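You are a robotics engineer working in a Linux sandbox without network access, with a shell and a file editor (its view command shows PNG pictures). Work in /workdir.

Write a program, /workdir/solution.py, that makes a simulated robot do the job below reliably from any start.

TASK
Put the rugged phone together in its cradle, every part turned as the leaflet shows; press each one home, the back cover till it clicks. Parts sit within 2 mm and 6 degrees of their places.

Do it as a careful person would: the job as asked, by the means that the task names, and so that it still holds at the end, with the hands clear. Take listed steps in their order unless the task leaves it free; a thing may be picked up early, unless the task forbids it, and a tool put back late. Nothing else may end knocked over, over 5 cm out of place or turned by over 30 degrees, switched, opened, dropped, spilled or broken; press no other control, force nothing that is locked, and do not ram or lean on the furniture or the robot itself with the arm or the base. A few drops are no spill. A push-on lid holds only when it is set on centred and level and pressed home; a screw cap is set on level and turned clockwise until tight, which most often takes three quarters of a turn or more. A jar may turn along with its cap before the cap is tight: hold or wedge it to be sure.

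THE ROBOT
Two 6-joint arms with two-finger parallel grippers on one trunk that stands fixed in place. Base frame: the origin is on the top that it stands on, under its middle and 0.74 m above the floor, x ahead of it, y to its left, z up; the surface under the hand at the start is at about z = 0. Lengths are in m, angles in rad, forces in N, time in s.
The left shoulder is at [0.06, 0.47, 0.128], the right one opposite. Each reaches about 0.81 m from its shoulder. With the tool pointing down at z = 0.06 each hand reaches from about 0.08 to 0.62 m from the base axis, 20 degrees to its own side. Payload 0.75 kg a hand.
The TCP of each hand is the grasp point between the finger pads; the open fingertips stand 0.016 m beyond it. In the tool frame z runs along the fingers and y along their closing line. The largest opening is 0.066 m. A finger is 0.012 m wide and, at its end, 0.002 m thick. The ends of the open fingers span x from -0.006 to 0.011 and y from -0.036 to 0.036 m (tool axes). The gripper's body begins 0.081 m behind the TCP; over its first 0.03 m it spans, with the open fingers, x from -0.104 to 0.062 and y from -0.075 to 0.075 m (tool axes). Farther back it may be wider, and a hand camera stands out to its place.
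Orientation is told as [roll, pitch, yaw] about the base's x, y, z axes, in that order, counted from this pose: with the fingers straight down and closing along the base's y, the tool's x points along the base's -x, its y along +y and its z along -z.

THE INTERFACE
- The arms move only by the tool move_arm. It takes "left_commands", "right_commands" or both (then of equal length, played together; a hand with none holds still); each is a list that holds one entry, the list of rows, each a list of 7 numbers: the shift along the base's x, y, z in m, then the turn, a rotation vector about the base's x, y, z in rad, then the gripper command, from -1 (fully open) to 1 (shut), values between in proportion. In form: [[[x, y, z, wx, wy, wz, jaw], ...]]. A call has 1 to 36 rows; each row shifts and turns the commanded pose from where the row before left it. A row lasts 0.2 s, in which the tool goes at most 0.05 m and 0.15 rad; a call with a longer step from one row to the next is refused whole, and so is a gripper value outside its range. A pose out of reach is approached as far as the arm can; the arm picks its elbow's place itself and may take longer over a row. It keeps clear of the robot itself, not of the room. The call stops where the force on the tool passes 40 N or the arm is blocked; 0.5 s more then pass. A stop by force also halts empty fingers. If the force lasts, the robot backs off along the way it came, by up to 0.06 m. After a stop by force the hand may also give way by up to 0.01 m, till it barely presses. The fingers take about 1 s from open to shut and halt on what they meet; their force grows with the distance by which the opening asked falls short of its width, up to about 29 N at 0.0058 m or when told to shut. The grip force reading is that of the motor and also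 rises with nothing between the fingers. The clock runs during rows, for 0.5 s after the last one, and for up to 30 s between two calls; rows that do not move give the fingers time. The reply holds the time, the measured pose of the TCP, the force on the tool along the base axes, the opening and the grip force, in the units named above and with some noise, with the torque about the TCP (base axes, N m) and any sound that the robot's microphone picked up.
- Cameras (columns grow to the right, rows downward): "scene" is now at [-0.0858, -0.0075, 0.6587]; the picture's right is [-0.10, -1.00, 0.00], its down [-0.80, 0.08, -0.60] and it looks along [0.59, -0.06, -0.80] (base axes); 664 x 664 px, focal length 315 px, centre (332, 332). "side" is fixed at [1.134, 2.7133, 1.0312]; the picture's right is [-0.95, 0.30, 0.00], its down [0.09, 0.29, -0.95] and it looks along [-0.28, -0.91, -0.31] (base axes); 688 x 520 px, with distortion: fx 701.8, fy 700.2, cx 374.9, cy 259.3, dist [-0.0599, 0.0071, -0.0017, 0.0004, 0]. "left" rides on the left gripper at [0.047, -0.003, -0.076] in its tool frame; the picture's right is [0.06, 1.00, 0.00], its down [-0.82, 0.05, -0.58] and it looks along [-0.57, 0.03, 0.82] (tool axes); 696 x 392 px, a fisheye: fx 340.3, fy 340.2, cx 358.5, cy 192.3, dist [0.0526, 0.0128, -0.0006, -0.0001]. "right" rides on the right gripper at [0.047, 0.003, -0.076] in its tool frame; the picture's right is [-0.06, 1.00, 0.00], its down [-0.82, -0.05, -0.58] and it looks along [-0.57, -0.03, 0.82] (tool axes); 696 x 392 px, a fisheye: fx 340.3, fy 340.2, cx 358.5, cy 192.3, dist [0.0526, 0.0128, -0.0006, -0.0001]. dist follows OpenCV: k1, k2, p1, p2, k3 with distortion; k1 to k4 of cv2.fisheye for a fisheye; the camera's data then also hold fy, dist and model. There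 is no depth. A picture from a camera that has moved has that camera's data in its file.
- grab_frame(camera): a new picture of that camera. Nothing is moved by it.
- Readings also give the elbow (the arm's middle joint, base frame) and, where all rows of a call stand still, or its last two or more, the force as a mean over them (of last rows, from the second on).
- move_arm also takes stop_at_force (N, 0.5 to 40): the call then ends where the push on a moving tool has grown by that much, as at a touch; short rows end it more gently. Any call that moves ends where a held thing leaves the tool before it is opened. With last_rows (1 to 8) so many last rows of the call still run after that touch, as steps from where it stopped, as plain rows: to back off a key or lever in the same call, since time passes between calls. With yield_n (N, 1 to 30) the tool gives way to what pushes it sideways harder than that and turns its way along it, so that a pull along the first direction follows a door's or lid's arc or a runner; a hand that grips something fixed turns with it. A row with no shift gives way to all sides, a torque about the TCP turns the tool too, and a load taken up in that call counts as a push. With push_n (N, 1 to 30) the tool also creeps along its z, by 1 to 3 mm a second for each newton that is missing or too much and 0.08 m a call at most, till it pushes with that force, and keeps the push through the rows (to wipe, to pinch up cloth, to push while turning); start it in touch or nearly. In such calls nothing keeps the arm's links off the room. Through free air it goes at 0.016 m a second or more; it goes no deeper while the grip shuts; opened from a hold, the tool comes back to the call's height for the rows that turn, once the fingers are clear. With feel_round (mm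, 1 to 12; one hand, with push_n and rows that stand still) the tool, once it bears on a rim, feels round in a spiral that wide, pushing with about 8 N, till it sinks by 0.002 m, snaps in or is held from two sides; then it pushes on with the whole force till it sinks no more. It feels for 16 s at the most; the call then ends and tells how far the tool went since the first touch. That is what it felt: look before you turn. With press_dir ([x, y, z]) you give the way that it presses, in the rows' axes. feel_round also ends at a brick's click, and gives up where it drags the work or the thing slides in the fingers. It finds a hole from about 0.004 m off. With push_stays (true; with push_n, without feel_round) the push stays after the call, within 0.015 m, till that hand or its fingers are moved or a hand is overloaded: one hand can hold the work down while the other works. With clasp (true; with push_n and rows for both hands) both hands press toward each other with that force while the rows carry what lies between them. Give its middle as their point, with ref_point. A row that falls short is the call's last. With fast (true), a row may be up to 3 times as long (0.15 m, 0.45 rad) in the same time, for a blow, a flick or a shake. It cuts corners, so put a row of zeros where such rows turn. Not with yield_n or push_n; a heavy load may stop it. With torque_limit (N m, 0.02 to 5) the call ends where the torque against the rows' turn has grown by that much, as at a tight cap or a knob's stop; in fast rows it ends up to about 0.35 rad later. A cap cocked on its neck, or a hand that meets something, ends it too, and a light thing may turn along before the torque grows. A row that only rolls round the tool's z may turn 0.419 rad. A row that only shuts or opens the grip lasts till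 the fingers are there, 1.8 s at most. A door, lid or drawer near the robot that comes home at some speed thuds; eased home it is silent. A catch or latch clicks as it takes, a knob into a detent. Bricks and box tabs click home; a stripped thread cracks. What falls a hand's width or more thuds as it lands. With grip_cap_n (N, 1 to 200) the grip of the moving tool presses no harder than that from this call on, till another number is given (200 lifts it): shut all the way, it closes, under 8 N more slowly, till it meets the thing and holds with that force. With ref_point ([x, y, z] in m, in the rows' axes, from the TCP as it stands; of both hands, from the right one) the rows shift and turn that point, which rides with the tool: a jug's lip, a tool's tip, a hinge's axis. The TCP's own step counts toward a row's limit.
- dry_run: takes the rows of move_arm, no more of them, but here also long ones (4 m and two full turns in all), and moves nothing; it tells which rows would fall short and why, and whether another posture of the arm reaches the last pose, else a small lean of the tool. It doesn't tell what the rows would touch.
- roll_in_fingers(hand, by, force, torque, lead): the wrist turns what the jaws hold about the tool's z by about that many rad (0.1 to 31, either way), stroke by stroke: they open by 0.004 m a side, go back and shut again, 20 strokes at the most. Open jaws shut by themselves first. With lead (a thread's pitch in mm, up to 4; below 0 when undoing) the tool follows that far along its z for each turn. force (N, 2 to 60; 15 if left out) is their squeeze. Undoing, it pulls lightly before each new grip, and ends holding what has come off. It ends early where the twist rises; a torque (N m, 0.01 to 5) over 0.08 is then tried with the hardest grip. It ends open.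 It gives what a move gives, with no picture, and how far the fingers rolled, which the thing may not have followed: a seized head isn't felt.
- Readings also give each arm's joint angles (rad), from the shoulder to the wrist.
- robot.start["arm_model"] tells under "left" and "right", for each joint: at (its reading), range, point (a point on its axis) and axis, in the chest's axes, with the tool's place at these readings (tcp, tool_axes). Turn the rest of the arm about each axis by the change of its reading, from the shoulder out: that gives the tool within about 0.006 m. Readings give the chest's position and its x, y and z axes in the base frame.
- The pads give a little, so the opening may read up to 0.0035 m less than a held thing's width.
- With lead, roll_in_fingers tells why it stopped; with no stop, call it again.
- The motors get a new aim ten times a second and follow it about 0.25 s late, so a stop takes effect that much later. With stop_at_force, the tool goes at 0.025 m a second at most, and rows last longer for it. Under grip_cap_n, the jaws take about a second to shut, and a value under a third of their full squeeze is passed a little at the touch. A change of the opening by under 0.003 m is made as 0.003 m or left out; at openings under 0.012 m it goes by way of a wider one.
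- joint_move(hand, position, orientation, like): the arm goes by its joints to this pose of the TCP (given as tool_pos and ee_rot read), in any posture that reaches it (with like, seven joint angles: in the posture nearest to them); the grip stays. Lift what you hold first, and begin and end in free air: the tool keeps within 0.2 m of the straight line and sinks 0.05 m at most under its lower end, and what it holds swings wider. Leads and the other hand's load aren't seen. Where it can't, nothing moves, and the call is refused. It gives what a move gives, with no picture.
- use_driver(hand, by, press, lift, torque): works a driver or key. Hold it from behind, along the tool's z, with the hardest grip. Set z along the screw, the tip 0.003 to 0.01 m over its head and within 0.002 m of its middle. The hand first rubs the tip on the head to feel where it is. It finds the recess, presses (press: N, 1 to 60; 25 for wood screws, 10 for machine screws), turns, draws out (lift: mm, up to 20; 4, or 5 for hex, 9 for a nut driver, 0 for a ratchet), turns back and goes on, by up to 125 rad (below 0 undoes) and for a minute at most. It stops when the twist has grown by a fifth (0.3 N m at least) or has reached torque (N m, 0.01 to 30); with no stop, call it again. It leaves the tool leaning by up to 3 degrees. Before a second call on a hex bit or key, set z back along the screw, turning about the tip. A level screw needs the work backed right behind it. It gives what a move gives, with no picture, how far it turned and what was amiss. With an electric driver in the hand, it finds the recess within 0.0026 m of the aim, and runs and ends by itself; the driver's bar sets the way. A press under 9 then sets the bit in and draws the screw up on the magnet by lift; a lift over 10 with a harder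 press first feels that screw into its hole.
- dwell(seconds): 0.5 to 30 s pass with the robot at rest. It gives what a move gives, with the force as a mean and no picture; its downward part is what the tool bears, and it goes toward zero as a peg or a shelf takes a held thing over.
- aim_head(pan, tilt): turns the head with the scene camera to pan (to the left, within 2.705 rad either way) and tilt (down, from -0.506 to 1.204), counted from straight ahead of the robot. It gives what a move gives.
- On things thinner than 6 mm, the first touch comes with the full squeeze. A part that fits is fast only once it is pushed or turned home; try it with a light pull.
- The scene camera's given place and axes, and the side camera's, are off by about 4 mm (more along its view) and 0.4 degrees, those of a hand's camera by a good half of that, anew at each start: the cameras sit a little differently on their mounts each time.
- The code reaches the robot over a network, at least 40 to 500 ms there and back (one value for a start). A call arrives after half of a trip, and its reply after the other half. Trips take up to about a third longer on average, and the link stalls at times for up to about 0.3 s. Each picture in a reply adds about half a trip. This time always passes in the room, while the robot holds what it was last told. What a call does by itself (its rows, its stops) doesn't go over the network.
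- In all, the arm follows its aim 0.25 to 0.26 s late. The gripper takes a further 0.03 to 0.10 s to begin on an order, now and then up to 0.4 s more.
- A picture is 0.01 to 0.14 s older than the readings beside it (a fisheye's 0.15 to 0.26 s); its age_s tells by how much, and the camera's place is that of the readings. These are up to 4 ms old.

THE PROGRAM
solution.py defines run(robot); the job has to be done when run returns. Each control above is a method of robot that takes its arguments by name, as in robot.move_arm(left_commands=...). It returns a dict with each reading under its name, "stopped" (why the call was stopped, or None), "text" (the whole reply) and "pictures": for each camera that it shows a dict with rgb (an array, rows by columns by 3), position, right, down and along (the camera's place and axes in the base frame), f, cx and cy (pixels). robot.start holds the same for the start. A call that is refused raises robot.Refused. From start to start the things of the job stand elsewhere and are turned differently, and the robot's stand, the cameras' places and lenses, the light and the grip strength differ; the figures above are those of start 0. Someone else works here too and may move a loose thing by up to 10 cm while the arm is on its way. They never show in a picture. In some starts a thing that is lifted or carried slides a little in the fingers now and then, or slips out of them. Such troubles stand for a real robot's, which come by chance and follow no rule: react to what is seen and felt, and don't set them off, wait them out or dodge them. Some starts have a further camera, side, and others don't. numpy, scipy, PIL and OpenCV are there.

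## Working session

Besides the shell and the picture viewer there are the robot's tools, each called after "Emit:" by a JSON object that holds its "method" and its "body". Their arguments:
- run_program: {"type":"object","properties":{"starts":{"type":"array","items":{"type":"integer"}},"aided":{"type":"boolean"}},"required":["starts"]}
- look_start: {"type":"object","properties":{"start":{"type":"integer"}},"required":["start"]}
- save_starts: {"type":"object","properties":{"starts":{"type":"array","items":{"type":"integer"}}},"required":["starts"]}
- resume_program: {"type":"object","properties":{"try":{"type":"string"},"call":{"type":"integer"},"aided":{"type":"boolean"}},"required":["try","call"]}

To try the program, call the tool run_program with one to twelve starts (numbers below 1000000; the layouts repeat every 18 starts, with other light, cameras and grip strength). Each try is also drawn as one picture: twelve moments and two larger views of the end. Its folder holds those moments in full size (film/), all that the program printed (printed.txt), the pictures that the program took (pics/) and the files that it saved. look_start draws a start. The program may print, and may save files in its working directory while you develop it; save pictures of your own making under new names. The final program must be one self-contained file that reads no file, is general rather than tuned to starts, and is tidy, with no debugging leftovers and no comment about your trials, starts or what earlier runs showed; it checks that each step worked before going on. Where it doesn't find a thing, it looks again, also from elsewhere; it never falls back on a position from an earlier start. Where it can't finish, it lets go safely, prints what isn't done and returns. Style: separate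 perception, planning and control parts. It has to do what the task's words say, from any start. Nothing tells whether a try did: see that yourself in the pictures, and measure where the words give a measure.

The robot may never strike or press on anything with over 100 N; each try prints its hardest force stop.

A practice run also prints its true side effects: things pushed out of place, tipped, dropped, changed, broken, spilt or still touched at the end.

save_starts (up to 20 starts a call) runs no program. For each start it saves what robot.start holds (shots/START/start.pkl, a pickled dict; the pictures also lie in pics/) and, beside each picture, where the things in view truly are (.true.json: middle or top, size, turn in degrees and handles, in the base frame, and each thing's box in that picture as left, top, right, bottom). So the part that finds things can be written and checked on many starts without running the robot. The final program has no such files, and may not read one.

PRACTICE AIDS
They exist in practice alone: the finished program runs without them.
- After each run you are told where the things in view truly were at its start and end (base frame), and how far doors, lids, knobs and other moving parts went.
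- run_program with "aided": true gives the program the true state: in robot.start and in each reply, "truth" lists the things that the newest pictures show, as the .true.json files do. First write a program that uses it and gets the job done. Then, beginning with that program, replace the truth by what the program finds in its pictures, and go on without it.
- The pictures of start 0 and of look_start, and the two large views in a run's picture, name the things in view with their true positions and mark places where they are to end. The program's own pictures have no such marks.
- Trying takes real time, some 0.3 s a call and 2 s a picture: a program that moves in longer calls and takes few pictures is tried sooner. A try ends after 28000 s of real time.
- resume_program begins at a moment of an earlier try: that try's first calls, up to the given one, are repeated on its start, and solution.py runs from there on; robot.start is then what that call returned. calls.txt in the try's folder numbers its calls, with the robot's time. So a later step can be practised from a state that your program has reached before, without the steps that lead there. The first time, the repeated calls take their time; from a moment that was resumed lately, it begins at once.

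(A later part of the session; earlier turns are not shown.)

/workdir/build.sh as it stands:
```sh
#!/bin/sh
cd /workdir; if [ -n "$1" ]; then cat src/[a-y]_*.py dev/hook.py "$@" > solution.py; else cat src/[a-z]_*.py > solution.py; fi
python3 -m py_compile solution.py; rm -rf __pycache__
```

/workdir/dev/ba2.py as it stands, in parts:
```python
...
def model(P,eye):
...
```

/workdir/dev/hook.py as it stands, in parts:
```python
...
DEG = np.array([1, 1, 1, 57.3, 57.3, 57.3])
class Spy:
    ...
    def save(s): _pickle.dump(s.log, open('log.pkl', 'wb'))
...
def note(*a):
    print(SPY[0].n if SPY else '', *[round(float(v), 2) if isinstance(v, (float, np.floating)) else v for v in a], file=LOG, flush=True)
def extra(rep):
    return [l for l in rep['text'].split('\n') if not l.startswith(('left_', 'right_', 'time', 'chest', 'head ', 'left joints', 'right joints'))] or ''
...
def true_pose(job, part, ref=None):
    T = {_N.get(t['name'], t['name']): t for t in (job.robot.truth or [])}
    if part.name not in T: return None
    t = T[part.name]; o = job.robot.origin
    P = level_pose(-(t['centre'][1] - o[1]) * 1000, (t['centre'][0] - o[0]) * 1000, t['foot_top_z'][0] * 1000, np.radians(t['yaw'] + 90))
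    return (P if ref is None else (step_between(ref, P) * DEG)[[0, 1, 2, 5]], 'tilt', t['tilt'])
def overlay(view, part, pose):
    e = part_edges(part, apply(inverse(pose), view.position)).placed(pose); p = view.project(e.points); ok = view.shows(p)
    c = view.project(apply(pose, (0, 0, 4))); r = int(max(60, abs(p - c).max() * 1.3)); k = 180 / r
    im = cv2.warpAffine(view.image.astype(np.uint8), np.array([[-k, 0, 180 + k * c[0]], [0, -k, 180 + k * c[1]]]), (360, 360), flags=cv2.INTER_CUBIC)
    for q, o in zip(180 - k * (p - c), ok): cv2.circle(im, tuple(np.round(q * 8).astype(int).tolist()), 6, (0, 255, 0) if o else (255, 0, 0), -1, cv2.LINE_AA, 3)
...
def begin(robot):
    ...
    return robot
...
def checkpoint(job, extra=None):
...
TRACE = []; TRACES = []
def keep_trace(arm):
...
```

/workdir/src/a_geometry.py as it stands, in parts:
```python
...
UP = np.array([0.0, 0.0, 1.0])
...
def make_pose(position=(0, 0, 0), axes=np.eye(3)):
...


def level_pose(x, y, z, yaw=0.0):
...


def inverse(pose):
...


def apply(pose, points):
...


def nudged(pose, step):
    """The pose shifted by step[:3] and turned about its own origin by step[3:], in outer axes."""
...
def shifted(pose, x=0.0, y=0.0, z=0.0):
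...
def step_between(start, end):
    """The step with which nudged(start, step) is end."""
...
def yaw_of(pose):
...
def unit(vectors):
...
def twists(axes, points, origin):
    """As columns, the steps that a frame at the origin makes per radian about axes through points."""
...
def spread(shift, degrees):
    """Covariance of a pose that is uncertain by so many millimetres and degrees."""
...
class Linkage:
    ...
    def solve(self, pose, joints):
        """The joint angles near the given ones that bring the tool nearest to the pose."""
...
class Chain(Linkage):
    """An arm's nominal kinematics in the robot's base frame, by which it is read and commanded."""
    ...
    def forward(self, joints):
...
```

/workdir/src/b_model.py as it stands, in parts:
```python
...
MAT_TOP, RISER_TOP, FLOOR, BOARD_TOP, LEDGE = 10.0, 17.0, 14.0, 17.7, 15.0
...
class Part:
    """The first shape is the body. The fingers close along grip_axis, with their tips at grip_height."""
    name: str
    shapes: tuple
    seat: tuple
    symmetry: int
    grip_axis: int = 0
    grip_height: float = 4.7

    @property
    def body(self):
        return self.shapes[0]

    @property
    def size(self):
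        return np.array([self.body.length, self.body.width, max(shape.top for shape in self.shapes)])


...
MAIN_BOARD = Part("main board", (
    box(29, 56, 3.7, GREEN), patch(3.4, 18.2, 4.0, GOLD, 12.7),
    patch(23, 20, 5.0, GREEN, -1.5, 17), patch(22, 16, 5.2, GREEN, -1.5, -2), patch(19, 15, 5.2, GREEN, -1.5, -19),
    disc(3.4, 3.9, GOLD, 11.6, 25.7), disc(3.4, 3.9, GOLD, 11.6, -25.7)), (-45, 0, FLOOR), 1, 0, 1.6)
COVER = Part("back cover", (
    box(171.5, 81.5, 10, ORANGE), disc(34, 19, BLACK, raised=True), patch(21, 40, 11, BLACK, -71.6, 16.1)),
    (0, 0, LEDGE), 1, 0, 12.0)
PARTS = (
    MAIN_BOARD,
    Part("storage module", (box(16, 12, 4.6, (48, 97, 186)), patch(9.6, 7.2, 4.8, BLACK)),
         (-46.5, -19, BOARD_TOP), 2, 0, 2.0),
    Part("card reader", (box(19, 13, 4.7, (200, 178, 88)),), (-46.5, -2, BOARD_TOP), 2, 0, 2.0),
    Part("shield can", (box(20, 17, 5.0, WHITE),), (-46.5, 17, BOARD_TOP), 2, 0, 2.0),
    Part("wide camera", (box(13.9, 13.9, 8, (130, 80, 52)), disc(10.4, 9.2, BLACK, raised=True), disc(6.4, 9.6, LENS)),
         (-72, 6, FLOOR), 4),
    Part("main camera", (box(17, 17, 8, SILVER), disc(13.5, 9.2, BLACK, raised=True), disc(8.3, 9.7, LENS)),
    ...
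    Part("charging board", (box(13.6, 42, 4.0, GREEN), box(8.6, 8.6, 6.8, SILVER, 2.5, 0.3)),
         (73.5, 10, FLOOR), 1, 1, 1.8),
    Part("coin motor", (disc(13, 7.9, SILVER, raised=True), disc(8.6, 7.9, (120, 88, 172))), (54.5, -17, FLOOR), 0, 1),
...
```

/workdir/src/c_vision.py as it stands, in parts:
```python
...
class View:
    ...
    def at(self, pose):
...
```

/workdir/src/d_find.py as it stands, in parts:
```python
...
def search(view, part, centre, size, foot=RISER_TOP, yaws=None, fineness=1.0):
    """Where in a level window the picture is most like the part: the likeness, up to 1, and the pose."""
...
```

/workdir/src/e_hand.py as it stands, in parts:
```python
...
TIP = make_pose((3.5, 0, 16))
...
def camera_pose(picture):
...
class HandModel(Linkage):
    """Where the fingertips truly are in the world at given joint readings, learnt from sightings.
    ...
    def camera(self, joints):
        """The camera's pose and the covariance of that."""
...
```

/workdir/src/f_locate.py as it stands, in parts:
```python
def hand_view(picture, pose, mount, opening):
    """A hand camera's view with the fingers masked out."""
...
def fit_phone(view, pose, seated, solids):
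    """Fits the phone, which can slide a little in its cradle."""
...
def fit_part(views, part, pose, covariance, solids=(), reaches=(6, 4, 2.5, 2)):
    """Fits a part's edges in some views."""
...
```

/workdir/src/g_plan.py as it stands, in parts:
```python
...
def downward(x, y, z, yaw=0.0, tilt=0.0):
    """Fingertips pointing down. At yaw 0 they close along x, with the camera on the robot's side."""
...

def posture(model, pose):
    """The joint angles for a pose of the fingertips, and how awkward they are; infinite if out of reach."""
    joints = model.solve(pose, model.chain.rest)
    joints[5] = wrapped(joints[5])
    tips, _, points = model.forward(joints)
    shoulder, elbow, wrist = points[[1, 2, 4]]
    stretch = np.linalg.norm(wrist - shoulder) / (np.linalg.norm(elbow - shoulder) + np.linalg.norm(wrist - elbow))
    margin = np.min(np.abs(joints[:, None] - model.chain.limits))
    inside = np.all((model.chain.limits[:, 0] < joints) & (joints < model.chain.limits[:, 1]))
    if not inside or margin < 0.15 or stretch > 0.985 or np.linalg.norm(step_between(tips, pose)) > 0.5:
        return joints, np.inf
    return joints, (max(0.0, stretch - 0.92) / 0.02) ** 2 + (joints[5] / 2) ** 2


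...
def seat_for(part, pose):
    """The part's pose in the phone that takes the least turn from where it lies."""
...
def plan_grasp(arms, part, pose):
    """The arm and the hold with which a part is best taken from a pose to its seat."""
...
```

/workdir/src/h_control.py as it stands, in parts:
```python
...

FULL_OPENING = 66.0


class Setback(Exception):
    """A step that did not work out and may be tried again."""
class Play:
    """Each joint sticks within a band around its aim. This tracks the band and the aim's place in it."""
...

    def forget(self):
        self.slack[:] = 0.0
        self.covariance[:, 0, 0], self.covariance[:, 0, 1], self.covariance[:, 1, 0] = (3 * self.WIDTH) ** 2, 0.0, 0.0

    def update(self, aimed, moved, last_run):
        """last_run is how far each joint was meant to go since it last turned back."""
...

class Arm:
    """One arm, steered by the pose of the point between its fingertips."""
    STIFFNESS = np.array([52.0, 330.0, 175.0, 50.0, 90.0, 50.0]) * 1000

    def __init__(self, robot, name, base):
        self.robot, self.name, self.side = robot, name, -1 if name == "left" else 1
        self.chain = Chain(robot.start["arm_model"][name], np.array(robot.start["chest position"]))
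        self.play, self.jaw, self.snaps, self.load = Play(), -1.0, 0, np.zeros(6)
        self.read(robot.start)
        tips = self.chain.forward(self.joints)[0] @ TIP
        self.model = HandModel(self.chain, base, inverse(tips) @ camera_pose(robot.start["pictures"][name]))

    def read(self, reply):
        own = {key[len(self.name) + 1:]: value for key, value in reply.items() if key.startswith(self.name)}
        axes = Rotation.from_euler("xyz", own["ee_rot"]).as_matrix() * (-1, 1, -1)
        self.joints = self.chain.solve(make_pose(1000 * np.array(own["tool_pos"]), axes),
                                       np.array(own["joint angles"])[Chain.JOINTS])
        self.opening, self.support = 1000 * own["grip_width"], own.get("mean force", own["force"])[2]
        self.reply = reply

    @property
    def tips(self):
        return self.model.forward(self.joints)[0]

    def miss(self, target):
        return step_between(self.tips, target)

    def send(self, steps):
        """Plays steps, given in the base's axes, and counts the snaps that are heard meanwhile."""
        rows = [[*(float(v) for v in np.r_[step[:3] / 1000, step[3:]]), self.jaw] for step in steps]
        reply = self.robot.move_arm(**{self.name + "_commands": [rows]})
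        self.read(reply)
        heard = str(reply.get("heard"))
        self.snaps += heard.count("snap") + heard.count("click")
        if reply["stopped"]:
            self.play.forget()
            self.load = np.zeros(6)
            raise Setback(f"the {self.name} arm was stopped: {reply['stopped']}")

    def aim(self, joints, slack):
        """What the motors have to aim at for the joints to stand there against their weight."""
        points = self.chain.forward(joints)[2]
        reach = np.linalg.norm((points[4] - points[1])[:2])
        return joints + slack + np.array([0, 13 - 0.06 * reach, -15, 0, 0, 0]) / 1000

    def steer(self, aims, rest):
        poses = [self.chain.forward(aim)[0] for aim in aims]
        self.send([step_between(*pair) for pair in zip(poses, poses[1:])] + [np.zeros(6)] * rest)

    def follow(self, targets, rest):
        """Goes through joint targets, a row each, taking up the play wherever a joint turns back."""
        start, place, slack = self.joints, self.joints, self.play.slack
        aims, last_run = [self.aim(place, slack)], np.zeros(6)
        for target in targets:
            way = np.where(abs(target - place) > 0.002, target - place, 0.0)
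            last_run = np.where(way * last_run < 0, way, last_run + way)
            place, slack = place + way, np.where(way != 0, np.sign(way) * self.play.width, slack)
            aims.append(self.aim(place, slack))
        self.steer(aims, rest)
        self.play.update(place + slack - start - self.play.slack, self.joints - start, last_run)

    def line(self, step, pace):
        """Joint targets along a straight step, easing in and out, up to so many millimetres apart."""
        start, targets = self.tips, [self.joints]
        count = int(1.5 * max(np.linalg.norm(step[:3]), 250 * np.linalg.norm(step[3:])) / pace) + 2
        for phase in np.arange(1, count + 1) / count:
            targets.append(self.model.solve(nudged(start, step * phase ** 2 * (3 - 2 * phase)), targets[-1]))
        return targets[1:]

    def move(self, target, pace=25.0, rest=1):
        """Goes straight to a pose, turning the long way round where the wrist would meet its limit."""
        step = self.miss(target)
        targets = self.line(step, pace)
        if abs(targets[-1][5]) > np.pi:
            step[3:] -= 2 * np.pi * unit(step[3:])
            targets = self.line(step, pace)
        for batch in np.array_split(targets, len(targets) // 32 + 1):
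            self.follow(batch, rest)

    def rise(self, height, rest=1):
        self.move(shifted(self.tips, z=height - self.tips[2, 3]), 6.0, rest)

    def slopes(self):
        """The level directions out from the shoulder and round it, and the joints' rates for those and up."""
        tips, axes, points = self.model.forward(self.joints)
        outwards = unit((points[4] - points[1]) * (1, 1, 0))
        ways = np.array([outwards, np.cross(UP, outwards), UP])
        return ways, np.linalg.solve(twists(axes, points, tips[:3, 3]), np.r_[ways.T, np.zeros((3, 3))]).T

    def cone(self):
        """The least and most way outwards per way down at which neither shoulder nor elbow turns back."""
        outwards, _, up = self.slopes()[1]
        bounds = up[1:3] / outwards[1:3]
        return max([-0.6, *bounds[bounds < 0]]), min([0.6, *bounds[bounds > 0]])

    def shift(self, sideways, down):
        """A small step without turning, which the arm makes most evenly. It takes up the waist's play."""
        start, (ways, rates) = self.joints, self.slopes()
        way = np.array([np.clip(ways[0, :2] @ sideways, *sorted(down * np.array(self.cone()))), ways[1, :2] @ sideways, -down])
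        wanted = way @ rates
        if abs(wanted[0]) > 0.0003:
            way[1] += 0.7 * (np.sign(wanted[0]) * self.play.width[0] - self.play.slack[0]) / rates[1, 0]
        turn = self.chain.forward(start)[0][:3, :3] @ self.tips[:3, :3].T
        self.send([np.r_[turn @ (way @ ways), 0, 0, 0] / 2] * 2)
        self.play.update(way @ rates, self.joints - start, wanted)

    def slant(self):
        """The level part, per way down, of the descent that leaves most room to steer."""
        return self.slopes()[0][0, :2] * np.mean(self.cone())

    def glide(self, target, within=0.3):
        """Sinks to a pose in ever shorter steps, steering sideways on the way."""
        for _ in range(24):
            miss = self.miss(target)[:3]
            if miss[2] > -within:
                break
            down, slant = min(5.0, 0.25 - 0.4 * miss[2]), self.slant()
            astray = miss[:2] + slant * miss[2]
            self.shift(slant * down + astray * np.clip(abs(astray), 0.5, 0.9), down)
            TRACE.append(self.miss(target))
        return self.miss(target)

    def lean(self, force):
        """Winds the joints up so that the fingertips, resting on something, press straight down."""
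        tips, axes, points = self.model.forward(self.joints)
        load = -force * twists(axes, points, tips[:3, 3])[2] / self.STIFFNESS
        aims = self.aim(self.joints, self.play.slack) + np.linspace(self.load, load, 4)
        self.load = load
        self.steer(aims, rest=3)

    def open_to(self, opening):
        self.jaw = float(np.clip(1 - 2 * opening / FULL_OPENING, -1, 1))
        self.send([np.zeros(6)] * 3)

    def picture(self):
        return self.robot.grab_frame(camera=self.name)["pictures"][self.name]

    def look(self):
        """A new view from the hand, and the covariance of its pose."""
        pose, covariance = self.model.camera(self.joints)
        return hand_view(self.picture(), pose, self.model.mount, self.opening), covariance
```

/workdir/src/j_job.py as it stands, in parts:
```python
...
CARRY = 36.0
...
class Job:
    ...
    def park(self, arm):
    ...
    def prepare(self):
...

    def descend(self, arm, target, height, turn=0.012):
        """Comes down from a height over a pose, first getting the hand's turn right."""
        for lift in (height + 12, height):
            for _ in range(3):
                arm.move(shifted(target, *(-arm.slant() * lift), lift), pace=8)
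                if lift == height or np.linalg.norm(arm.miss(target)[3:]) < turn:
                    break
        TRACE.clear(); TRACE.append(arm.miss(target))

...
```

```bash
cd /workdir
python3 - <<'EOF'
import re
s=open('/workdir/src/h_control.py').read()
a=s.index('class Arm:')
s=s[:a]+'''class Arm:
    """One arm, steered by the pose of the point between its fingertips."""
    STIFFNESS = np.array([52.0, 330.0, 175.0, 50.0, 90.0, 50.0]) * 1000

    def __init__(self, robot, name, base):
        self.robot, self.name, self.side = robot, name, -1 if name == "left" else 1
        self.chain = Chain(robot.start["arm_model"][name], np.array(robot.start["chest position"]))
        self.base, self.play, self.jaw, self.snaps = base, Play(), -1.0, 0
        self.read(robot.start)
        tips = self.chain.forward(self.joints)[0] @ TIP
        self.model = HandModel(self.chain, base, inverse(tips) @ camera_pose(robot.start["pictures"][name]))

    def read(self, reply):
        own = {key[len(self.name) + 1:]: value for key, value in reply.items() if key.startswith(self.name)}
        axes = Rotation.from_euler("xyz", own["ee_rot"]).as_matrix() * (-1, 1, -1)
        self.joints = self.chain.solve(make_pose(1000 * np.array(own["tool_pos"]), axes),
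                                       np.array(own["joint angles"])[Chain.JOINTS])
        self.opening = 1000 * own["grip_width"]
        self.force = self.base[:3, :3] @ own.get("mean force", own["force"])
        self.reply = reply  # dev

    @property
    def tips(self):
        return self.model.forward(self.joints)[0]

    def miss(self, target):
        return step_between(self.tips, target)

    def send(self, steps, **options):
        """Plays steps, given in the base's axes, and counts the snaps that are heard meanwhile."""
        rows = [[*(float(v) for v in np.r_[step[:3] / 1000, step[3:]]), self.jaw] for step in steps]
        try:
            reply = self.robot.move_arm(**{self.name + "_commands": [rows]}, **options)
        except self.robot.Refused as refusal:
            raise Setback(f"a move of the {self.name} arm was refused: {refusal}") from refusal
        self.read(reply)
        heard = str(reply.get("heard"))
        self.snaps += heard.count("snap") + heard.count("click")
        if reply["stopped"]:
            self.play.forget()
            raise Setback(f"the {self.name} arm was stopped: {reply['stopped']}")

    def aim(self, joints, slack):
        """What the motors have to aim at for the joints to stand there against their weight."""
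        points = self.chain.forward(joints)[2]
        reach = np.linalg.norm((points[4] - points[1])[:2])
        return joints + slack + np.array([0, 13 - 0.06 * reach, -15, 0, 0, 0]) / 1000

    def steer(self, aims, rest):
        poses = [self.chain.forward(aim)[0] for aim in aims]
        self.send([step_between(*pair) for pair in zip(poses, poses[1:])] + [np.zeros(6)] * rest)

    def follow(self, targets, rest):
        """Goes through joint targets, a row each, taking up the play wherever a joint turns back."""
        start, place, slack = self.joints, self.joints, self.play.slack
        aims, last_run = [self.aim(place, slack)], np.zeros(6)
        for target in targets:
            way = np.where(abs(target - place) > 0.002, target - place, 0.0)
            last_run = np.where(way * last_run < 0, way, last_run + way)
            place, slack = place + way, np.where(way != 0, np.sign(way) * self.play.width, slack)
            aims.append(self.aim(place, slack))
        self.steer(aims, rest)
        self.play.update(place + slack - start - self.play.slack, self.joints - start, last_run)

    def line(self, step, pace):
        """Joint targets along a straight step, easing in and out, up to so many millimetres apart."""
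        start, targets = self.tips, [self.joints]
        count = int(1.5 * max(np.linalg.norm(step[:3]), 250 * np.linalg.norm(step[3:])) / pace) + 2
        for phase in np.arange(1, count + 1) / count:
            targets.append(self.model.solve(nudged(start, step * phase ** 2 * (3 - 2 * phase)), targets[-1]))
        return targets[1:]

    def move(self, target, pace=25.0, rest=1):
        """Goes straight to a pose, turning the long way round where the wrist would meet its limit."""
        step = self.miss(target)
        targets = self.line(step, pace)
        if abs(targets[-1][5]) > np.pi:
            step[3:] -= 2 * np.pi * unit(step[3:])
            targets = self.line(step, pace)
        for batch in np.array_split(targets, len(targets) // 32 + 1):
            self.follow(batch, rest)

    def rise(self, height, rest=1):
        if height > self.tips[2, 3]:
            self.move(shifted(self.tips, z=height - self.tips[2, 3]), 6.0, rest)

    def slopes(self):
        """The level directions out from the shoulder and round it, and the joints' rates for those and up."""
        tips, axes, points = self.model.forward(self.joints)
        outwards = unit((points[4] - points[1]) * (1, 1, 0))
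        ways = np.array([outwards, np.cross(UP, outwards), UP])
        return ways, np.linalg.solve(twists(axes, points, tips[:3, 3]), np.r_[ways.T, np.zeros((3, 3))]).T

    def cone(self):
        """The least and most way outwards per way down at which neither shoulder nor elbow turns back."""
        outwards, _, up = self.slopes()[1]
        bounds = up[1:3] / outwards[1:3]
        return max([-0.6, *bounds[bounds < 0]]), min([0.6, *bounds[bounds > 0]])

    def slant(self):
        """The level part, per way down, of the descent that leaves most room to steer."""
        return self.slopes()[0][0, :2] * np.mean(self.cone())

    def over(self, target, height):
        """The pose at a height from which that descent leads to the target."""
        return shifted(target, *(-height * self.slant()), height)

    def hover(self, target, height, turn=0.012):
        """Comes to stand over a pose, with the joints already bearing the way they go down to it."""
        for _ in range(4):
            miss = self.miss(self.over(target, height + 8))
            if np.linalg.norm(miss[:2]) < 2.0 and -6 < miss[2] < 3 and np.linalg.norm(miss[3:]) < turn:
                break
            self.move(self.over(target, height + 8), pace=10)
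            note("hover", self.miss(self.over(target, height + 8)) * DEG)  # dev
        ways, miss = self.slopes()[0], self.miss(self.over(target, height))
        outwards = ways[0] @ miss[:3]
        slant = np.mean(self.cone()) + np.array([-0.3, 0.3]) * np.ptp(self.cone())
        miss[:3] += ways[0] * (np.clip(outwards, *sorted(-miss[2] * slant)) - outwards)
        self.follow(self.line(miss, 8.0), rest=2)
        TRACE.clear(); TRACE.append(self.miss(target))  # dev

    def shift(self, sideways, down):
        """A small step without turning, which the arm makes most evenly. It takes up the waist's play."""
        start, (ways, rates) = self.joints, self.slopes()
        way = np.array([np.clip(ways[0, :2] @ sideways, *sorted(down * np.array(self.cone()))), ways[1, :2] @ sideways, -down])
        wanted = way @ rates
        if abs(wanted[0]) > 0.0003:
            way[1] += 0.7 * (np.sign(wanted[0]) * self.play.width[0] - self.play.slack[0]) / rates[1, 0]
        turn = self.chain.forward(start)[0][:3, :3] @ self.tips[:3, :3].T
        self.send([np.r_[turn @ (way @ ways), 0, 0, 0] / 2] * 2)
        self.play.update(way @ rates, self.joints - start, wanted)

    def glide(self, target, within=0.3):
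        """Sinks to a pose in ever shorter steps, steering sideways on the way, unless it meets something."""
        for _ in range(20):
            miss = self.miss(target)[:3]
            if miss[2] > -within or self.force[2] > TOUCH:
                break
            down, slant = min(4.0, 0.25 - 0.4 * miss[2]), self.slant()
            astray = miss[:2] + slant * miss[2]
            self.shift(slant * down + astray * np.clip(abs(astray), 0.5, 0.9), down)
            TRACE.append(self.miss(target))  # dev
        return self.miss(target)

    def rest(self):
        """Puts the aims of shoulder and elbow in the middle of their play, so that the hand cannot slump."""
        slack = self.play.slack.copy()
        self.play.slack[1:3] = 0.0
        self.steer(self.aim(self.joints, np.linspace(slack, self.play.slack, 3)), rest=0)

    def bear(self, force):
        """Winds the joints up or down so that the hand, resting on something, presses straight down."""
        tips, axes, points = self.model.forward(self.joints)
        outwards = self.slopes()[0][0]
        excess = UP * (self.force[2] - force) + 0.7 * outwards * (outwards @ self.force)
        change = excess @ twists(axes, points, tips[:3, 3])[:3] / self.STIFFNESS
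        wound = -self.force[2] * twists(axes, points, tips[:3, 3])[2] / self.STIFFNESS
        self.steer(self.aim(self.joints, self.play.slack) + np.linspace(wound, wound + change, 4), rest=3)

    def feel_for_pocket(self):
        self.send([np.zeros(6)] * 2, push_n=5, feel_round=2.5)
        self.send([np.zeros(6)] * 3)
        self.play.doubt()

    def set_opening(self, opening):
        """The fingers go to this opening with the next move."""
        self.jaw = float(np.clip(1 - 2 * opening / FULL_OPENING, -1, 1))

    def open_to(self, opening):
        self.set_opening(opening)
        self.send([np.zeros(6)] * 3)

    def picture(self):
        return self.robot.grab_frame(camera=self.name)["pictures"][self.name]

    def look(self):
        """A new view from the hand, and the covariance of its pose."""
        pose, covariance = self.model.camera(self.joints)
        return hand_view(self.picture(), pose, self.model.mount, self.opening), covariance


'''
s=s.replace('FULL_OPENING = 66.0\n','FULL_OPENING = 66.0\nTOUCH = 5.5\n')
s=s.replace('''    def forget(self):
        self.slack[:] = 0.0
        self.covariance[:, 0, 0], self.covariance[:, 0, 1], self.covariance[:, 1, 0] = (3 * self.WIDTH) ** 2, 0.0, 0.0
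''','''    def doubt(self):
        self.covariance[:, 0, 0], self.covariance[:, 0, 1], self.covariance[:, 1, 0] = (3 * self.WIDTH) ** 2, 0.0, 0.0

    def forget(self):
        self.slack[:] = 0.0
        self.doubt()
''')
open('/workdir/src/h_control.py','w').write(s)
EOF
for r in 017_start0 018_start1 018_start4; do echo $r; tail -42 runs/$r/notes.txt | grep -v 'look\|CHECK\|lean [12][05] ' | cut -c1-150; done | head -90
```

```text
017_start0
900 pick back cover right [ 0.  0. -1.] [0. 1. 0.]
901 moved [ 2.29 -0.42 -2.38  0.03 -0.16 -0.14]
902 first 0.82 141.55 0.98 [277.9   22.03   9.83] -88.87
907 glide [-0.02  0.23 -0.33  0.27  0.23  0.22]
908 second 275.0 0.92 [277.9   22.05   9.98] -88.86
912 glide [0.17 0.39 0.1  0.53 0.31 0.21]
913 grip 32.6 171.5 [ 0.86 -0.68  0.52  0.21  0.05  0.2 ]
915 hold 107.75 0.91 [ 0.67 -0.09 11.6 ] [-0.17 -0.09  0.12  0.07 -0.05 -0.11]
917 turn [  0.53  -0.17 -23.85   0.01   0.16  -0.12]
918 turn [  0.97  -0.22 -23.16  -0.16   0.04  -0.24]
919 turn [ -0.22   1.63 -21.93   0.03  -0.07  -0.25]
921 hold 107.75 0.82 [ 0.68 -0.06 11.62] [0.01 0.03 0.03 0.01 0.08 0.01]
921 phone 3.0 1.0 [ 0.48 -0.66  0.    0.    0.    0.03] [0.8  0.46 0.25 0.08 0.08 0.4 ]
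924 glide [-0.3  -0.22 -2.04  0.04  0.33 -0.09]
925 sink [-0.24 -0.23 -1.94  0.04  0.33 -0.09] 0.6 [0.8, 2.0, 1.7] 
926 sink [-0.22 -0.23 -1.94  0.04  0.27 -0.1 ] 1.8 [1.1, 0.6, 2.9] 
927 sink [-0.02 -0.32 -1.84  0.04  0.27 -0.09] 1.1 [0.1, 0.4, 2.2] 
928 relaxed [-0.13 -0.32 -1.84  0.04  0.27 -0.1 ] 1.3
929 released 65.6 [-0.33 -0.43 -1.64  0.04  0.27  0.02] 
930 risen [ -1.52  -0.07 -15.03   0.19   0.57   0.18]
932 phone 0.0 0.0 [ 0.48 -0.66  0.    0.    0.    0.03] [0.8  0.8  0.25 0.08 0.08 0.5 ]
932 seated 134.6 0.94 [ 0.03  0.35  1.33  0.19  0.16 -0.05] (array([-0., -1.,  2.,  0.]), 'tilt', 0)
957 glide [ 0.94 -0.3  -0.56 -0.78 -1.73 -0.42] 0.0
958 lean 5 [ 0.93 -0.35 -2.37 -0.98 -2.04 -0.44] 3.71 [1.7, 2.61, 10.71] 
963 lean 30 [-0.14  0.43 -1.09 -1.   -1.81 -0.44] 22.02 [1.6, 4.16, 29.02] 
964 lean 5 [-0.35  0.36 -1.48 -0.88 -1.8  -0.44] 1.16 [-0.65, -0.6, 8.16] 
965 lean 0 [-0.4   0.37 -1.58 -0.84 -1.62 -0.43] -3.95 [-0.64, -1.2, 3.05] 
968 phone 0.0 0.0 [ 0.48 -0.66  0.    0.    0.    0.03] [0.8  0.8  0.25 0.08 0.08 0.5 ]
968 seated 135.9 0.95 [-0.17  0.45  0.22  0.25  0.17  0.05] (array([-0., -1.,  1.,  0.]), 'tilt', 0)
018_start1
772 truth back cover (array([-1.37,  0.73,  0.  ,  0.26]), 'tilt', 0)
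772 pick back cover right [ 0.  0. -1.] [ 0. -1.  0.]
774 moved [ 0.4   0.43 -1.34 -0.2  -0.43  0.03]
775 first 0.83 122.2 0.97 [284.39 -55.52  10.18] -39.77
779 glide [-0.13 -0.5  -0.7   0.57  0.17  0.43]
780 second 237.1 0.96 [284.25 -55.37  10.12] -39.76
785 glide [0.32 0.51 0.31 0.63 0.12 0.14]
786 grip 32.4 171.5 [-0.27  0.48  0.3   0.69  0.38  0.03]
788 hold 89.6 0.91 [-0.35  0.11 11.5 ] [-0.09  0.11 -0.2   0.03 -0.06  0.44]
790 turn [  0.37   0.55 -22.67   0.05  -0.04   0.08]
792 hold 89.6 0.89 [-0.28  0.13 11.51] [ 0.07  0.03  0.01  0.04 -0.02  0.04]
792 phone 0.0 0.0 [ 0.6  -0.27  0.    0.    0.    0.06] [0.8  0.8  0.25 0.08 0.08 0.5 ]
796 glide [-0.2   0.39 -3.2   0.23 -0.54 -0.72]
797 sink [-0.28  0.46 -2.59  0.23 -0.66 -0.67] 1.3 [-0.2, 1.2, 2.4] 
798 sink [-0.28  0.56 -2.39  0.23 -0.66 -0.67] 1.3 [-0.1, 2.1, 2.4] 
799 sink [-0.28  0.56 -2.19  0.23 -0.66 -0.67] 2.3 [-1.6, -1.3, 3.4] 
800 sink [-0.28  0.56 -2.09  0.23 -0.66 -0.67] 3.4 [-1.1, -1.2, 4.5] 
801 relaxed [-0.31  0.45 -2.1   0.23 -0.54 -0.67] 1.0
802 released 65.4 [-3.41 -1.13 -1.69  0.22  0.15 -0.62] 
803 risen [-4.24 -0.89 -9.21  0.32  0.45 -0.6 ]
805 phone 0.0 0.0 [ 0.6  -0.27  0.    0.    0.    0.06] [0.8  0.8  0.25 0.08 0.08 0.5 ]
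805 seated 108.1 0.95 [-0.56 -0.18  1.55 -0.15  0.02  0.16] (array([-0.,  0.,  2.,  0.]), 'tilt', 0)
830 glide [ 1.34 -0.7  -0.5  -0.61 -1.8   0.13] 0.0
831 lean 5 [ 1.39 -0.72 -2.4  -0.73 -1.92  0.18] 3.26 [0.9, 1.84, 11.06] 
836 lean 30 [ 0.39  0.09 -1.   -0.72 -2.03  0.15] 23.63 [2.37, 6.21, 31.43] 
837 lean 5 [ 0.26 -0.09 -1.39 -0.61 -1.92  0.28] 2.54 [0.57, 1.68, 10.34] 
838 lean 0 [ 0.23 -0.09 -1.5  -0.56 -1.81  0.28] -2.49 [-0.32, -0.18, 5.31] 
841 phone 0.0 0.0 [ 0.6  -0.27  0.    0.    0.    0.06] [0.8  0.8  0.25 0.08 0.08 0.5 ]
841 seated 115.9 0.94 [-0.25 -0.31  0.21 -0.12  0.07  0.05] (array([-0., -1.,  1.,  0.]), 'tilt', 0)
018_start4
881 pick back cover right [ 0.  0. -1.] [ 0. -1.  0.]
882 moved [ 1.12 -2.27 -2.12  0.23 -0.46  0.04]
883 first 0.82 119.8 0.98 [255.    60.15   9.7 ] 90.08
887 glide [-0.06 -0.19 -1.21  0.07  0.23  0.16]
888 second 225.35 0.96 [254.99  60.12   9.81] 90.03
893 glide [-0.59  0.1  -0.04 -0.03  0.16  0.14]
894 grip 32.5 171.5 [-0.55  1.36  0.5  -0.04  0.54  0.14]
896 hold 78.85 0.92 [-0.91 -0.01 11.47] [-0.25 -0.01 -0.02  0.11 -0.16  0.1 ]
898 turn [ -0.54   0.63 -22.03   0.16  -0.06  -0.19]
899 turn [ -0.41   0.69 -24.54   0.15   0.17  -0.17]
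900 turn [  1.35   0.2  -24.15  -0.01  -0.35  -0.16]
902 hold 79.85 0.92 [-0.78 -0.02 11.48] [ 0.13 -0.01  0.01 -0.11  0.09 -0.02]
902 phone 0.0 0.0 [ 0.65 -0.73  0.    0.    0.    0.05] [0.8  0.8  0.25 0.08 0.08 0.5 ]
908 glide [-0.19  0.12 -3.   -0.11 -0.35  0.31]
909 sink [ 0.28 -0.04 -2.   -0.11 -0.46  0.31] 0.4 [-0.2, 0.7, 0.7] 
910 sink [ 0.18 -0.04 -1.8  -0.11 -0.46  0.31] 2.9 [0.6, 0.2, 3.2] 
911 sink [ 0.19 -0.16 -1.71 -0.22 -0.46  0.3 ] 3.0 [-0.1, -0.4, 3.3] 
912 sink [ 0.18 -0.36 -1.61 -0.22 -0.46  0.19] 4.8 [0.7, -0.3, 5.1] 
913 relaxed [ 0.18 -0.36 -1.61 -0.22 -0.46  0.19] 4.5
914 released 65.4 [ 0.73  0.25 -1.81 -0.22 -0.63  0.13] 
915 risen [ -1.02   0.25 -11.27  -0.02  -0.03  -0.02]
917 phone 0.0 0.0 [ 0.65 -0.73  0.    0.    0.    0.05] [0.8  0.8  0.25 0.08 0.08 0.5 ]
917 seated 108.85 0.95 [ 0.26  0.1   1.63 -0.29  0.08 -0.11] (array([ 1., -1.,  2., -0.]), 'tilt', 0)
937 glide [ 1.16 -0.56 -0.48 -0.22 -0.89 -0.08] 0.0
938 lean 5 [ 0.75 -0.48 -2.49 -0.39 -1.18 -0.1 ] 2.71 [1.14, 4.05, 12.91] 
943 lean 30 [ 0.47 -0.65 -1.28 -0.32 -1.28 -0.22] 22.86 [1.46, 7.13, 33.06] 
944 lean 5 [ 0.6  -0.33 -1.57 -0.21 -1.1  -0.33] -0.47 [-1.22, 1.13, 9.73] 
945 lean 0 [ 0.57 -0.3  -1.55  0.   -0.69 -0.43] -2.76 [-1.19, 0.29, 7.44] 
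948 phone 0.0 0.0 [ 0.65 -0.73  0.    0.    0.    0.05] [0.8  0.8  0.25 0.08 0.08 0.5 ]
```

```bash
cd /workdir; python3 - <<'EOF'
s=open('/workdir/src/b_model.py').read()
s=s.replace('''    grip_height: float = 4.7

''','''    grip_height: float = 4.7
    snaps: bool = False

''')
s=s.replace('''    @property
    def size(self):
        return np.array([self.body.length, self.body.width, max(shape.top for shape in self.shapes)])
''','''    @property
    def size(self):
        return np.array([self.body.length, self.body.width, max(shape.top for shape in self.shapes)])

    @property
    def grip_width(self):
        """The width of the topmost raised shape that reaches above the fingertips, the body first."""
        shape = next(shape for shape in self.shapes if shape.top > self.grip_height)
        return (shape.length, shape.width)[self.grip_axis]
''').replace("The width of the topmost raised shape that reaches above the fingertips, the body first.","The width of the first shape that reaches up between the fingers.")
s=s.replace("(0, 0, LEDGE), 1, 0, 12.0)","(0, 0, 16.0), 1, 0, 12.5, True)")
s=s.replace("BOARD_TOP), 2, 0, 2.0)","BOARD_TOP), 2, 0, 2.2, True)")
s=s.replace("FLOOR), 4)","FLOOR), 4, snaps=True)")
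s=s.replace("(73.5, 10, FLOOR), 1, 1, 1.8)","(73.5, 10, FLOOR), 1, 1, 1.8, True)")
open('/workdir/src/b_model.py','w').write(s)
s=open('/workdir/src/j_job.py').read()
a=s.index('    def descend(')
s=s[:a]+'''    def locate(self, arm, part, views, pose, doubt):
        """Takes one more view of a part from near by and fits its pose."""
        views.append(self.look(arm))
        if len(views) == 1:
            likeness, pose = search(views[0], part, pose[:3, 3], (20, 20), pose[2, 3],
                                    yaw_of(pose) + np.radians(np.arange(-12, 13, 3)) * bool(part.symmetry))
            note("likeness", likeness)  # dev
            if likeness < 0.45:
                raise Setback(f"the {part.name} is not where it was")
        fit = fit_part(views, part, pose, spread((doubt, doubt, 0.3), (0.1, 0.1, 2 * doubt if part.symmetry else 0.01)))
        note("located", fit.seen, fit.agreement, fit.pose[:3, 3], np.degrees(yaw_of(fit.pose)), true_pose(self, part, fit.pose))  # dev
        if fit.agreement < 0.6:
            overlay(views[-1], part, fit.pose)  # dev
            raise Setback(f"the {part.name} does not show clearly")
        self.places[part] = fit.pose
        return fit.pose

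    def take_turn(self, arm):
        for other in self.arms:
            if other is not arm and other.tips[2, 3] < 150:
                other.rise(60)
                self.park(other)

    def pick(self, part):
        pose = self.places[part]
        arm, hold = plan_grasp(self.arms, part, pose)
        note("pick", part.name, arm.name, hold[:3, 2], hold[:3, 0])  # dev
        self.take_turn(arm)
        arm.set_opening(part.grip_width + 14)
        arm.move(arm.over(pose @ hold, 40), rest=2)
        views = []
        pose = self.locate(arm, part, views, pose, 2.0)
        clear = part.size[2] - part.grip_height + 3
        for attempt in range(6):
            arm.hover(pose @ hold, 16)
            arm.glide(arm.over(pose @ hold, clear), 1.5)
            views = views[:1]
            pose = self.locate(arm, part, views, pose, 1.0)
            note("gate", arm.miss(arm.over(pose @ hold, clear)) * DEG)  # dev
            if np.linalg.norm(arm.miss(arm.over(pose @ hold, clear))[:2]) < 2.5:
                arm.glide(pose @ hold, 0.4); keep_trace(arm)
                note("glide", arm.miss(pose @ hold) * DEG, arm.force)  # dev
                arm.rest()
                note("rested", arm.miss(pose @ hold) * DEG, arm.force)  # dev
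                miss = arm.miss(pose @ hold)
                if np.linalg.norm(miss[:2]) < 1.8 and abs(miss[2]) < 0.7:
                    break
            arm.rise((pose @ hold)[2, 3] + 24)
        else:
            raise Setback(f"the fingers did not get to the {part.name}")
        arm.open_to(0)
        note("grip", arm.opening, part.grip_width, arm.miss(pose @ hold) * DEG, arm.force)  # dev
        if not -3.0 < arm.opening - part.grip_width < 0.5:
            raise Setback(f"the fingers did not close on the {part.name}")
        del self.places[part]
        held = inverse(arm.tips) @ pose
        held[1, 3] = inverse(hold)[1, 3]
        if part.symmetry and part is not COVER:
            held[:3, :3] = hold[:3, :3].T
        arm.rise(arm.tips[2, 3] + CARRY - pose[2, 3], rest=2)
        held, _ = self.check_hold(arm, part, held)
        return arm, held, seat_for(part, pose)

    def check_hold(self, arm, part, held):
        view = self.look(arm, [(arm.tips @ held, part.size)])
        fit = fit_part([view.at(arm.model.mount)], part, held, spread((1.0, 0.3, 0.5), (0.5, 2.0, 0.5 if part.symmetry else 0.01)))
        note("hold", fit.seen, fit.agreement, fit.pose[:3, 3], step_between(held, fit.pose) * DEG, arm.opening)  # dev
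        overlay(view.at(arm.model.mount), part, fit.pose)  # dev
        return fit.pose, view

    def track_phone(self, view, solids):
        fit = fit_phone(view, self.frame, self.seated, solids)
        note("phone", fit.seen, fit.agreement, step_between(np.eye(4), fit.pose) * DEG)  # dev
        if fit.agreement < 0.5:
            return self.frame
        self.frame = level_pose(*fit.pose[:2, 3], 0.0, yaw_of(fit.pose))
        return fit.pose

    def sink(self, arm, target):
        """Lowers the hand until it bears lightly on something; tells how high over the target that is."""
        top, sent = arm.tips[2, 3], 0.0
        while sent - (top - arm.tips[2, 3]) < 2.0 and arm.force[2] < TOUCH and sent < 8:
            arm.shift(0.5 * arm.miss(target)[:2], 0.9)
            sent += 0.9
        note("sunk", arm.miss(target) * DEG, arm.force, arm.snaps)  # dev
        return -arm.miss(target)[2]

    def place(self, arm, part, held, seat):
        arm.move(arm.over(self.frame @ seat @ inverse(held), CARRY - seat[2, 3]))
        for attempt in range(8):
            arm.hover(self.frame @ seat @ inverse(held), 15, 0.4 / np.linalg.norm(part.size[:2] / 2) + 0.002)
            held, view = self.check_hold(arm, part, held)
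            target = self.track_phone(view, [(arm.tips @ held, part.size)]) @ seat @ inverse(held)
            if attempt == 0 and PROBE:  # dev
                off = shifted(target, *(1.5 * np.array([np.cos(a := np.random.uniform(0, 7)), np.sin(a)])))  # dev
                arm.glide(shifted(off, z=3.3)); note("PROBE", part.name, held[2, 3], self.sink(arm, off), arm.miss(target)[:2], arm.force[2]); arm.rise(target[2, 3] + 23); continue  # dev
            arm.glide(shifted(target, z=3.3)); keep_trace(arm)
            miss = step_between(arm.tips @ held, target @ held)
            note("glide", miss * DEG, arm.force)  # dev
            if np.linalg.norm(miss[:2]) < 0.7 + 0.25 * attempt and miss[2] > -4.0:
                height = self.sink(arm, target)
                note("DEPTH", part.name, held[2, 3], height, arm.miss(target)[:2], arm.force[2])  # dev
                if height > 1.7:
                    arm.feel_for_pocket()
                    note("felt", arm.miss(target) * DEG, arm.force)  # dev
                    arm.bear(3.0)
                    height = -arm.miss(target)[2]
                    note("FELT", part.name, held[2, 3], height, arm.miss(target)[:2], arm.force)  # dev
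                if height < 1.7:
                    break
            arm.rise(target[2, 3] + 23)
        else:
            raise Setback(f"the {part.name} did not go into its pocket")
        arm.bear(2.0)
        note("relaxed", arm.miss(target) * DEG, arm.force)  # dev
        arm.open_to(part.grip_width + (20 if part is COVER else 5.5))
        note("released", arm.opening, arm.miss(target) * DEG, extra(arm.reply))  # dev
        arm.rise(target[2, 3] + 16)
        note("risen", arm.miss(target) * DEG)  # dev

    def inspect(self, arm, part, seat):
        arm.set_opening(FULL_OPENING)
        arm.move(upright(arm.tips, apply(self.frame @ seat, (0, 0, part.size[2] + 20))), pace=8, rest=4)
        view = self.look(arm, [(self.frame @ seat, part.size)])
        pose = self.track_phone(view, [(self.frame @ seat, part.size)]) @ seat
        others = [(self.frame @ pose, other.size) for other, pose in self.seated.items() if other is not MAIN_BOARD]
        fit = fit_part([view], part, pose, spread((1.0, 1.0, 1.0), (3, 3, 3)), others)
        note("SEATED", part.name, fit.seen, fit.agreement, step_between(pose, fit.pose) * DEG, true_pose(self, part, seat))  # dev
        overlay(view, part, fit.pose)  # dev

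    def press(self, arm, part, seat, snaps):
        spot = upright(arm.tips, apply(self.frame @ seat, (0, 0, part.size[2])))
        arm.set_opening(0)
        for attempt in range(5):
            arm.hover(spot, 12, 0.03)
            miss = arm.glide(shifted(spot, z=2.5), 0.5); keep_trace(arm)
            note("glide", miss * DEG, arm.opening)  # dev
            if np.linalg.norm(miss[:2]) < 1.5:
                break
            arm.rise(spot[2, 3] + 20)
        for force in (5, 11, 17, 22, 27, 31, 34):
            arm.bear(force)
            note("lean", force, arm.miss(spot) * DEG, arm.force, extra(arm.reply))  # dev
            if force > 20 and (arm.snaps > snaps or not part.snaps):
                break
        arm.bear(5.0)
        note("PRESSED", part.name, arm.snaps - snaps, arm.miss(spot) * DEG, arm.force)  # dev
        arm.bear(2.0)
        arm.rise(spot[2, 3] + 12)

    def install(self, part):
        arm, held, seat = self.pick(part)
        checkpoint(self, (held, seat))  # dev
        snaps = arm.snaps
        self.place(arm, part, held, seat)
        self.inspect(arm, part, seat)
        self.press(arm, part, seat, snaps)
        self.inspect(arm, part, seat)
        self.seated[part] = seat
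        checkpoint(self)  # dev


'''
open('/workdir/src/j_job.py','w').write(s)
s=open('/workdir/src/g_plan.py').read()
s=s.replace('''def posture(''','''def upright(tips, position):
    """Fingertips pointing down at a position, closing the same way as the given ones."""
    return downward(*position, np.arctan2(-tips[1, 1], -tips[0, 1]))


def posture(''')
open('/workdir/src/g_plan.py','w').write(s)
EOF
cat > dev/x5.py <<'EOF'
PROBE = True
def run(robot):
    robot = begin(robot)
    try:
        job = Job(robot); job.prepare(); checkpoint(job)
        note('missing', [p.name for p in PARTS if p not in job.places])
        for part in PARTS[:14]:
            try:
                job.install(part)
            except Exception:
                print(part.name, _tb.format_exc()[-300:]); note('EXC', _tb.format_exc()); break
    except Exception: print(_tb.format_exc())
    robot.save()
EOF
./build.sh dev/x5.py
```

```text
(no output)
```

Emit:
{"method": "run_program", "body": {"starts": [3,5,6], "aided": true}}

```text
start 3: the program ran to its end; ended at 1507 s after 1113 calls; force stops 0; side effects: none; picture: runs/020_start3/film.png
truly, at the start (base frame, m): phone main board middle [0.43, 0.135, 0.02], turned -82.0 degrees; earpiece middle [0.295, 0.195, 0.021], turned -15.0 degrees; earphone socket middle [0.27, -0.19, 0.021], turned -76.0 degrees; loudspeaker middle [0.34, -0.18, 0.021], turned -20.0 degrees; coin motor middle [0.43, -0.125, 0.021], turned -90.0 degrees; rugged battery middle [0.44, -0.055, 0.021], turned -85.0 degrees; shield can middle [0.455, 0.065, 0.02], turned -100.0 degrees; card reader middle [0.43, 0.015, 0.02], turned -78.0 degrees; storage module middle [0.45, 0.195, 0.02], turned -10.0 degrees; main camera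 middle [0.33, 0.12, 0.022], turned -75.0 degrees; wide camera middle [0.37, 0.185, 0.022], turned -102.0 degrees; front camera middle [0.265, 0.13, 0.021], turned -70.0 degrees; charging board middle [0.435, -0.185, 0.021], turned -100.0 degrees; back cover middle [0.301, -0.31, 0.02], turned 85.0 degrees; phone work board middle [0.355, -0.03, 0.009], turned -90.0 degrees; phone frame middle [0.31, -0.03, 0.014], turned -90.0 degrees
truly, at the end (base frame, m): phone main board middle [0.31, 0.014, 0.017], turned -90.0 degrees; earpiece middle [0.284, 0.041, 0.018], turned -90.0 degrees; loudspeaker middle [0.326, -0.085, 0.018], turned -90.0 degrees; coin motor middle [0.293, -0.085, 0.018], turned -83.0 degrees; rugged battery middle [0.31, -0.038, 0.018], turned -90.0 degrees; shield can middle [0.327, 0.016, 0.021], turned -90.0 degrees; card reader middle [0.308, 0.016, 0.021], turned -89.0 degrees; storage module middle [0.291, 0.016, 0.021], turned -89.0 degrees; main camera middle [0.335, 0.042, 0.019], turned -90.0 degrees; wide camera middle [0.316, 0.042, 0.019], turned -91.0 degrees; front camera middle [0.3, 0.042, 0.018], turned -90.0 degrees; back cover middle [0.31, -0.03, 0.026], turned -90.0 degrees; phone frame middle [0.31, -0.03, 0.014], turned -90.0 degrees; phone work board middle [0.355, -0.03, 0.009], turned -90.0 degrees; yellow small plug middle [0.256, 0.351, 0.009], turned 90.0 degrees; blue flat plug middle [0.264, 0.389, 0.009], turned 90.0 degrees

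start 5: the program ran to its end; ended at 1497 s after 986 calls; force stops 0; side effects: none; picture: runs/020_start5/film.png
truly, at the start (base frame, m): phone main board middle [0.38, 0.185, 0.02], turned -82.0 degrees; earpiece middle [0.245, 0.245, 0.021], turned -15.0 degrees; earphone socket middle [0.22, -0.14, 0.021], turned -76.0 degrees; loudspeaker middle [0.29, -0.13, 0.021], turned -20.0 degrees; coin motor middle [0.38, -0.075, 0.021], turned -90.0 degrees; rugged battery middle [0.39, -0.005, 0.021], turned -85.0 degrees; shield can middle [0.405, 0.115, 0.02], turned -100.0 degrees; card reader middle [0.38, 0.065, 0.02], turned -78.0 degrees; storage module middle [0.4, 0.245, 0.02], turned -10.0 degrees; main camera middle [0.28, 0.17, 0.022], turned -75.0 degrees; wide camera middle [0.32, 0.235, 0.022], turned -102.0 degrees; front camera middle [0.215, 0.18, 0.021], turned -70.0 degrees; charging board middle [0.385, -0.135, 0.021], turned -100.0 degrees; back cover middle [0.309, -0.273, 0.02], turned 168.0 degrees; phone work board middle [0.305, 0.02, 0.009], turned -90.0 degrees; phone frame middle [0.26, 0.02, 0.014], turned -90.0 degrees
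truly, at the end (base frame, m): phone main board middle [0.26, 0.065, 0.017], turned -90.0 degrees; earpiece middle [0.234, 0.092, 0.018], turned -90.0 degrees; loudspeaker middle [0.276, -0.034, 0.018], turned -90.0 degrees; coin motor middle [0.243, -0.034, 0.018], turned -87.0 degrees; rugged battery middle [0.26, 0.013, 0.018], turned -90.0 degrees; shield can middle [0.277, 0.067, 0.021], turned -90.0 degrees; card reader middle [0.258, 0.067, 0.021], turned -89.0 degrees; storage module middle [0.241, 0.067, 0.021], turned -90.0 degrees; main camera middle [0.285, 0.092, 0.019], turned -90.0 degrees; wide camera middle [0.266, 0.092, 0.019], turned -90.0 degrees; front camera middle [0.25, 0.092, 0.018], turned -90.0 degrees; charging board middle [0.27, -0.053, 0.018], turned -90.0 degrees; back cover middle [0.26, 0.02, 0.026], turned -90.0 degrees; phone frame middle [0.26, 0.02, 0.014], turned -90.0 degrees; phone work board middle [0.305, 0.02, 0.009], turned -90.0 degrees; yellow small plug middle [0.206, 0.401, 0.009], turned 90.0 degrees

start 6: the program ran to its end; ended at 1256 s after 857 calls; force stops 0; side effects: rp port is still touched; picture: runs/020_start6/film.png
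truly, at the start (base frame, m): phone main board middle [0.38, 0.135, 0.02], turned -82.0 degrees; earpiece middle [0.245, 0.195, 0.021], turned -15.0 degrees; earphone socket middle [0.22, -0.19, 0.021], turned -76.0 degrees; loudspeaker middle [0.29, -0.18, 0.021], turned -20.0 degrees; coin motor middle [0.38, -0.125, 0.021], turned -90.0 degrees; rugged battery middle [0.39, -0.055, 0.021], turned -85.0 degrees; shield can middle [0.405, 0.065, 0.02], turned -100.0 degrees; card reader middle [0.38, 0.015, 0.02], turned -78.0 degrees; storage module middle [0.4, 0.195, 0.02], turned -10.0 degrees; main camera middle [0.28, 0.12, 0.022], turned -75.0 degrees; wide camera middle [0.32, 0.185, 0.022], turned -102.0 degrees; front camera middle [0.215, 0.13, 0.021], turned -70.0 degrees; charging board middle [0.385, -0.185, 0.021], turned -100.0 degrees; back cover middle [0.327, -0.265, 0.02], turned -9.0 degrees; phone frame middle [0.26, -0.03, 0.014], turned -90.0 degrees; phone work board middle [0.305, -0.03, 0.009], turned -90.0 degrees
truly, at the end (base frame, m): phone main board middle [0.26, 0.015, 0.017], turned -90.0 degrees; earpiece middle [0.234, 0.041, 0.018], turned -89.0 degrees; earphone socket middle [0.237, -0.104, 0.018], turned -90.0 degrees; loudspeaker middle [0.29, -0.18, 0.021], turned -20.0 degrees; coin motor middle [0.38, -0.125, 0.021], turned -90.0 degrees; rugged battery middle [0.39, -0.055, 0.021], turned -85.0 degrees; shield can middle [0.277, 0.016, 0.021], turned -90.0 degrees; card reader middle [0.258, 0.016, 0.021], turned -89.0 degrees; storage module middle [0.241, 0.016, 0.021], turned -90.0 degrees; main camera middle [0.285, 0.042, 0.019], turned -89.0 degrees; wide camera middle [0.266, 0.042, 0.019], turned -90.0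 degrees; front camera middle [0.25, 0.042, 0.018], turned -89.0 degrees; charging board middle [0.272, -0.107, 0.041], turned -91.0 degrees; back cover middle [0.327, -0.265, 0.02], turned -9.0 degrees; phone frame middle [0.26, -0.03, 0.014], turned -90.0 degrees; phone work board middle [0.305, -0.03, 0.009], turned -90.0 degrees
charging board ~~~~~~~^^^^^^
  File "solution.py", line 1230, in install
    self.place(arm, part, held, seat)
    ~~~~~~~~~~^^^^^^^^^^^^^^^^^^^^^^^
  File "solution.py", line 1188, in place
    raise Setback(f"the {part.name} did not go into its pocket")
sol.Setback: the charging board did not go into its pocket
```

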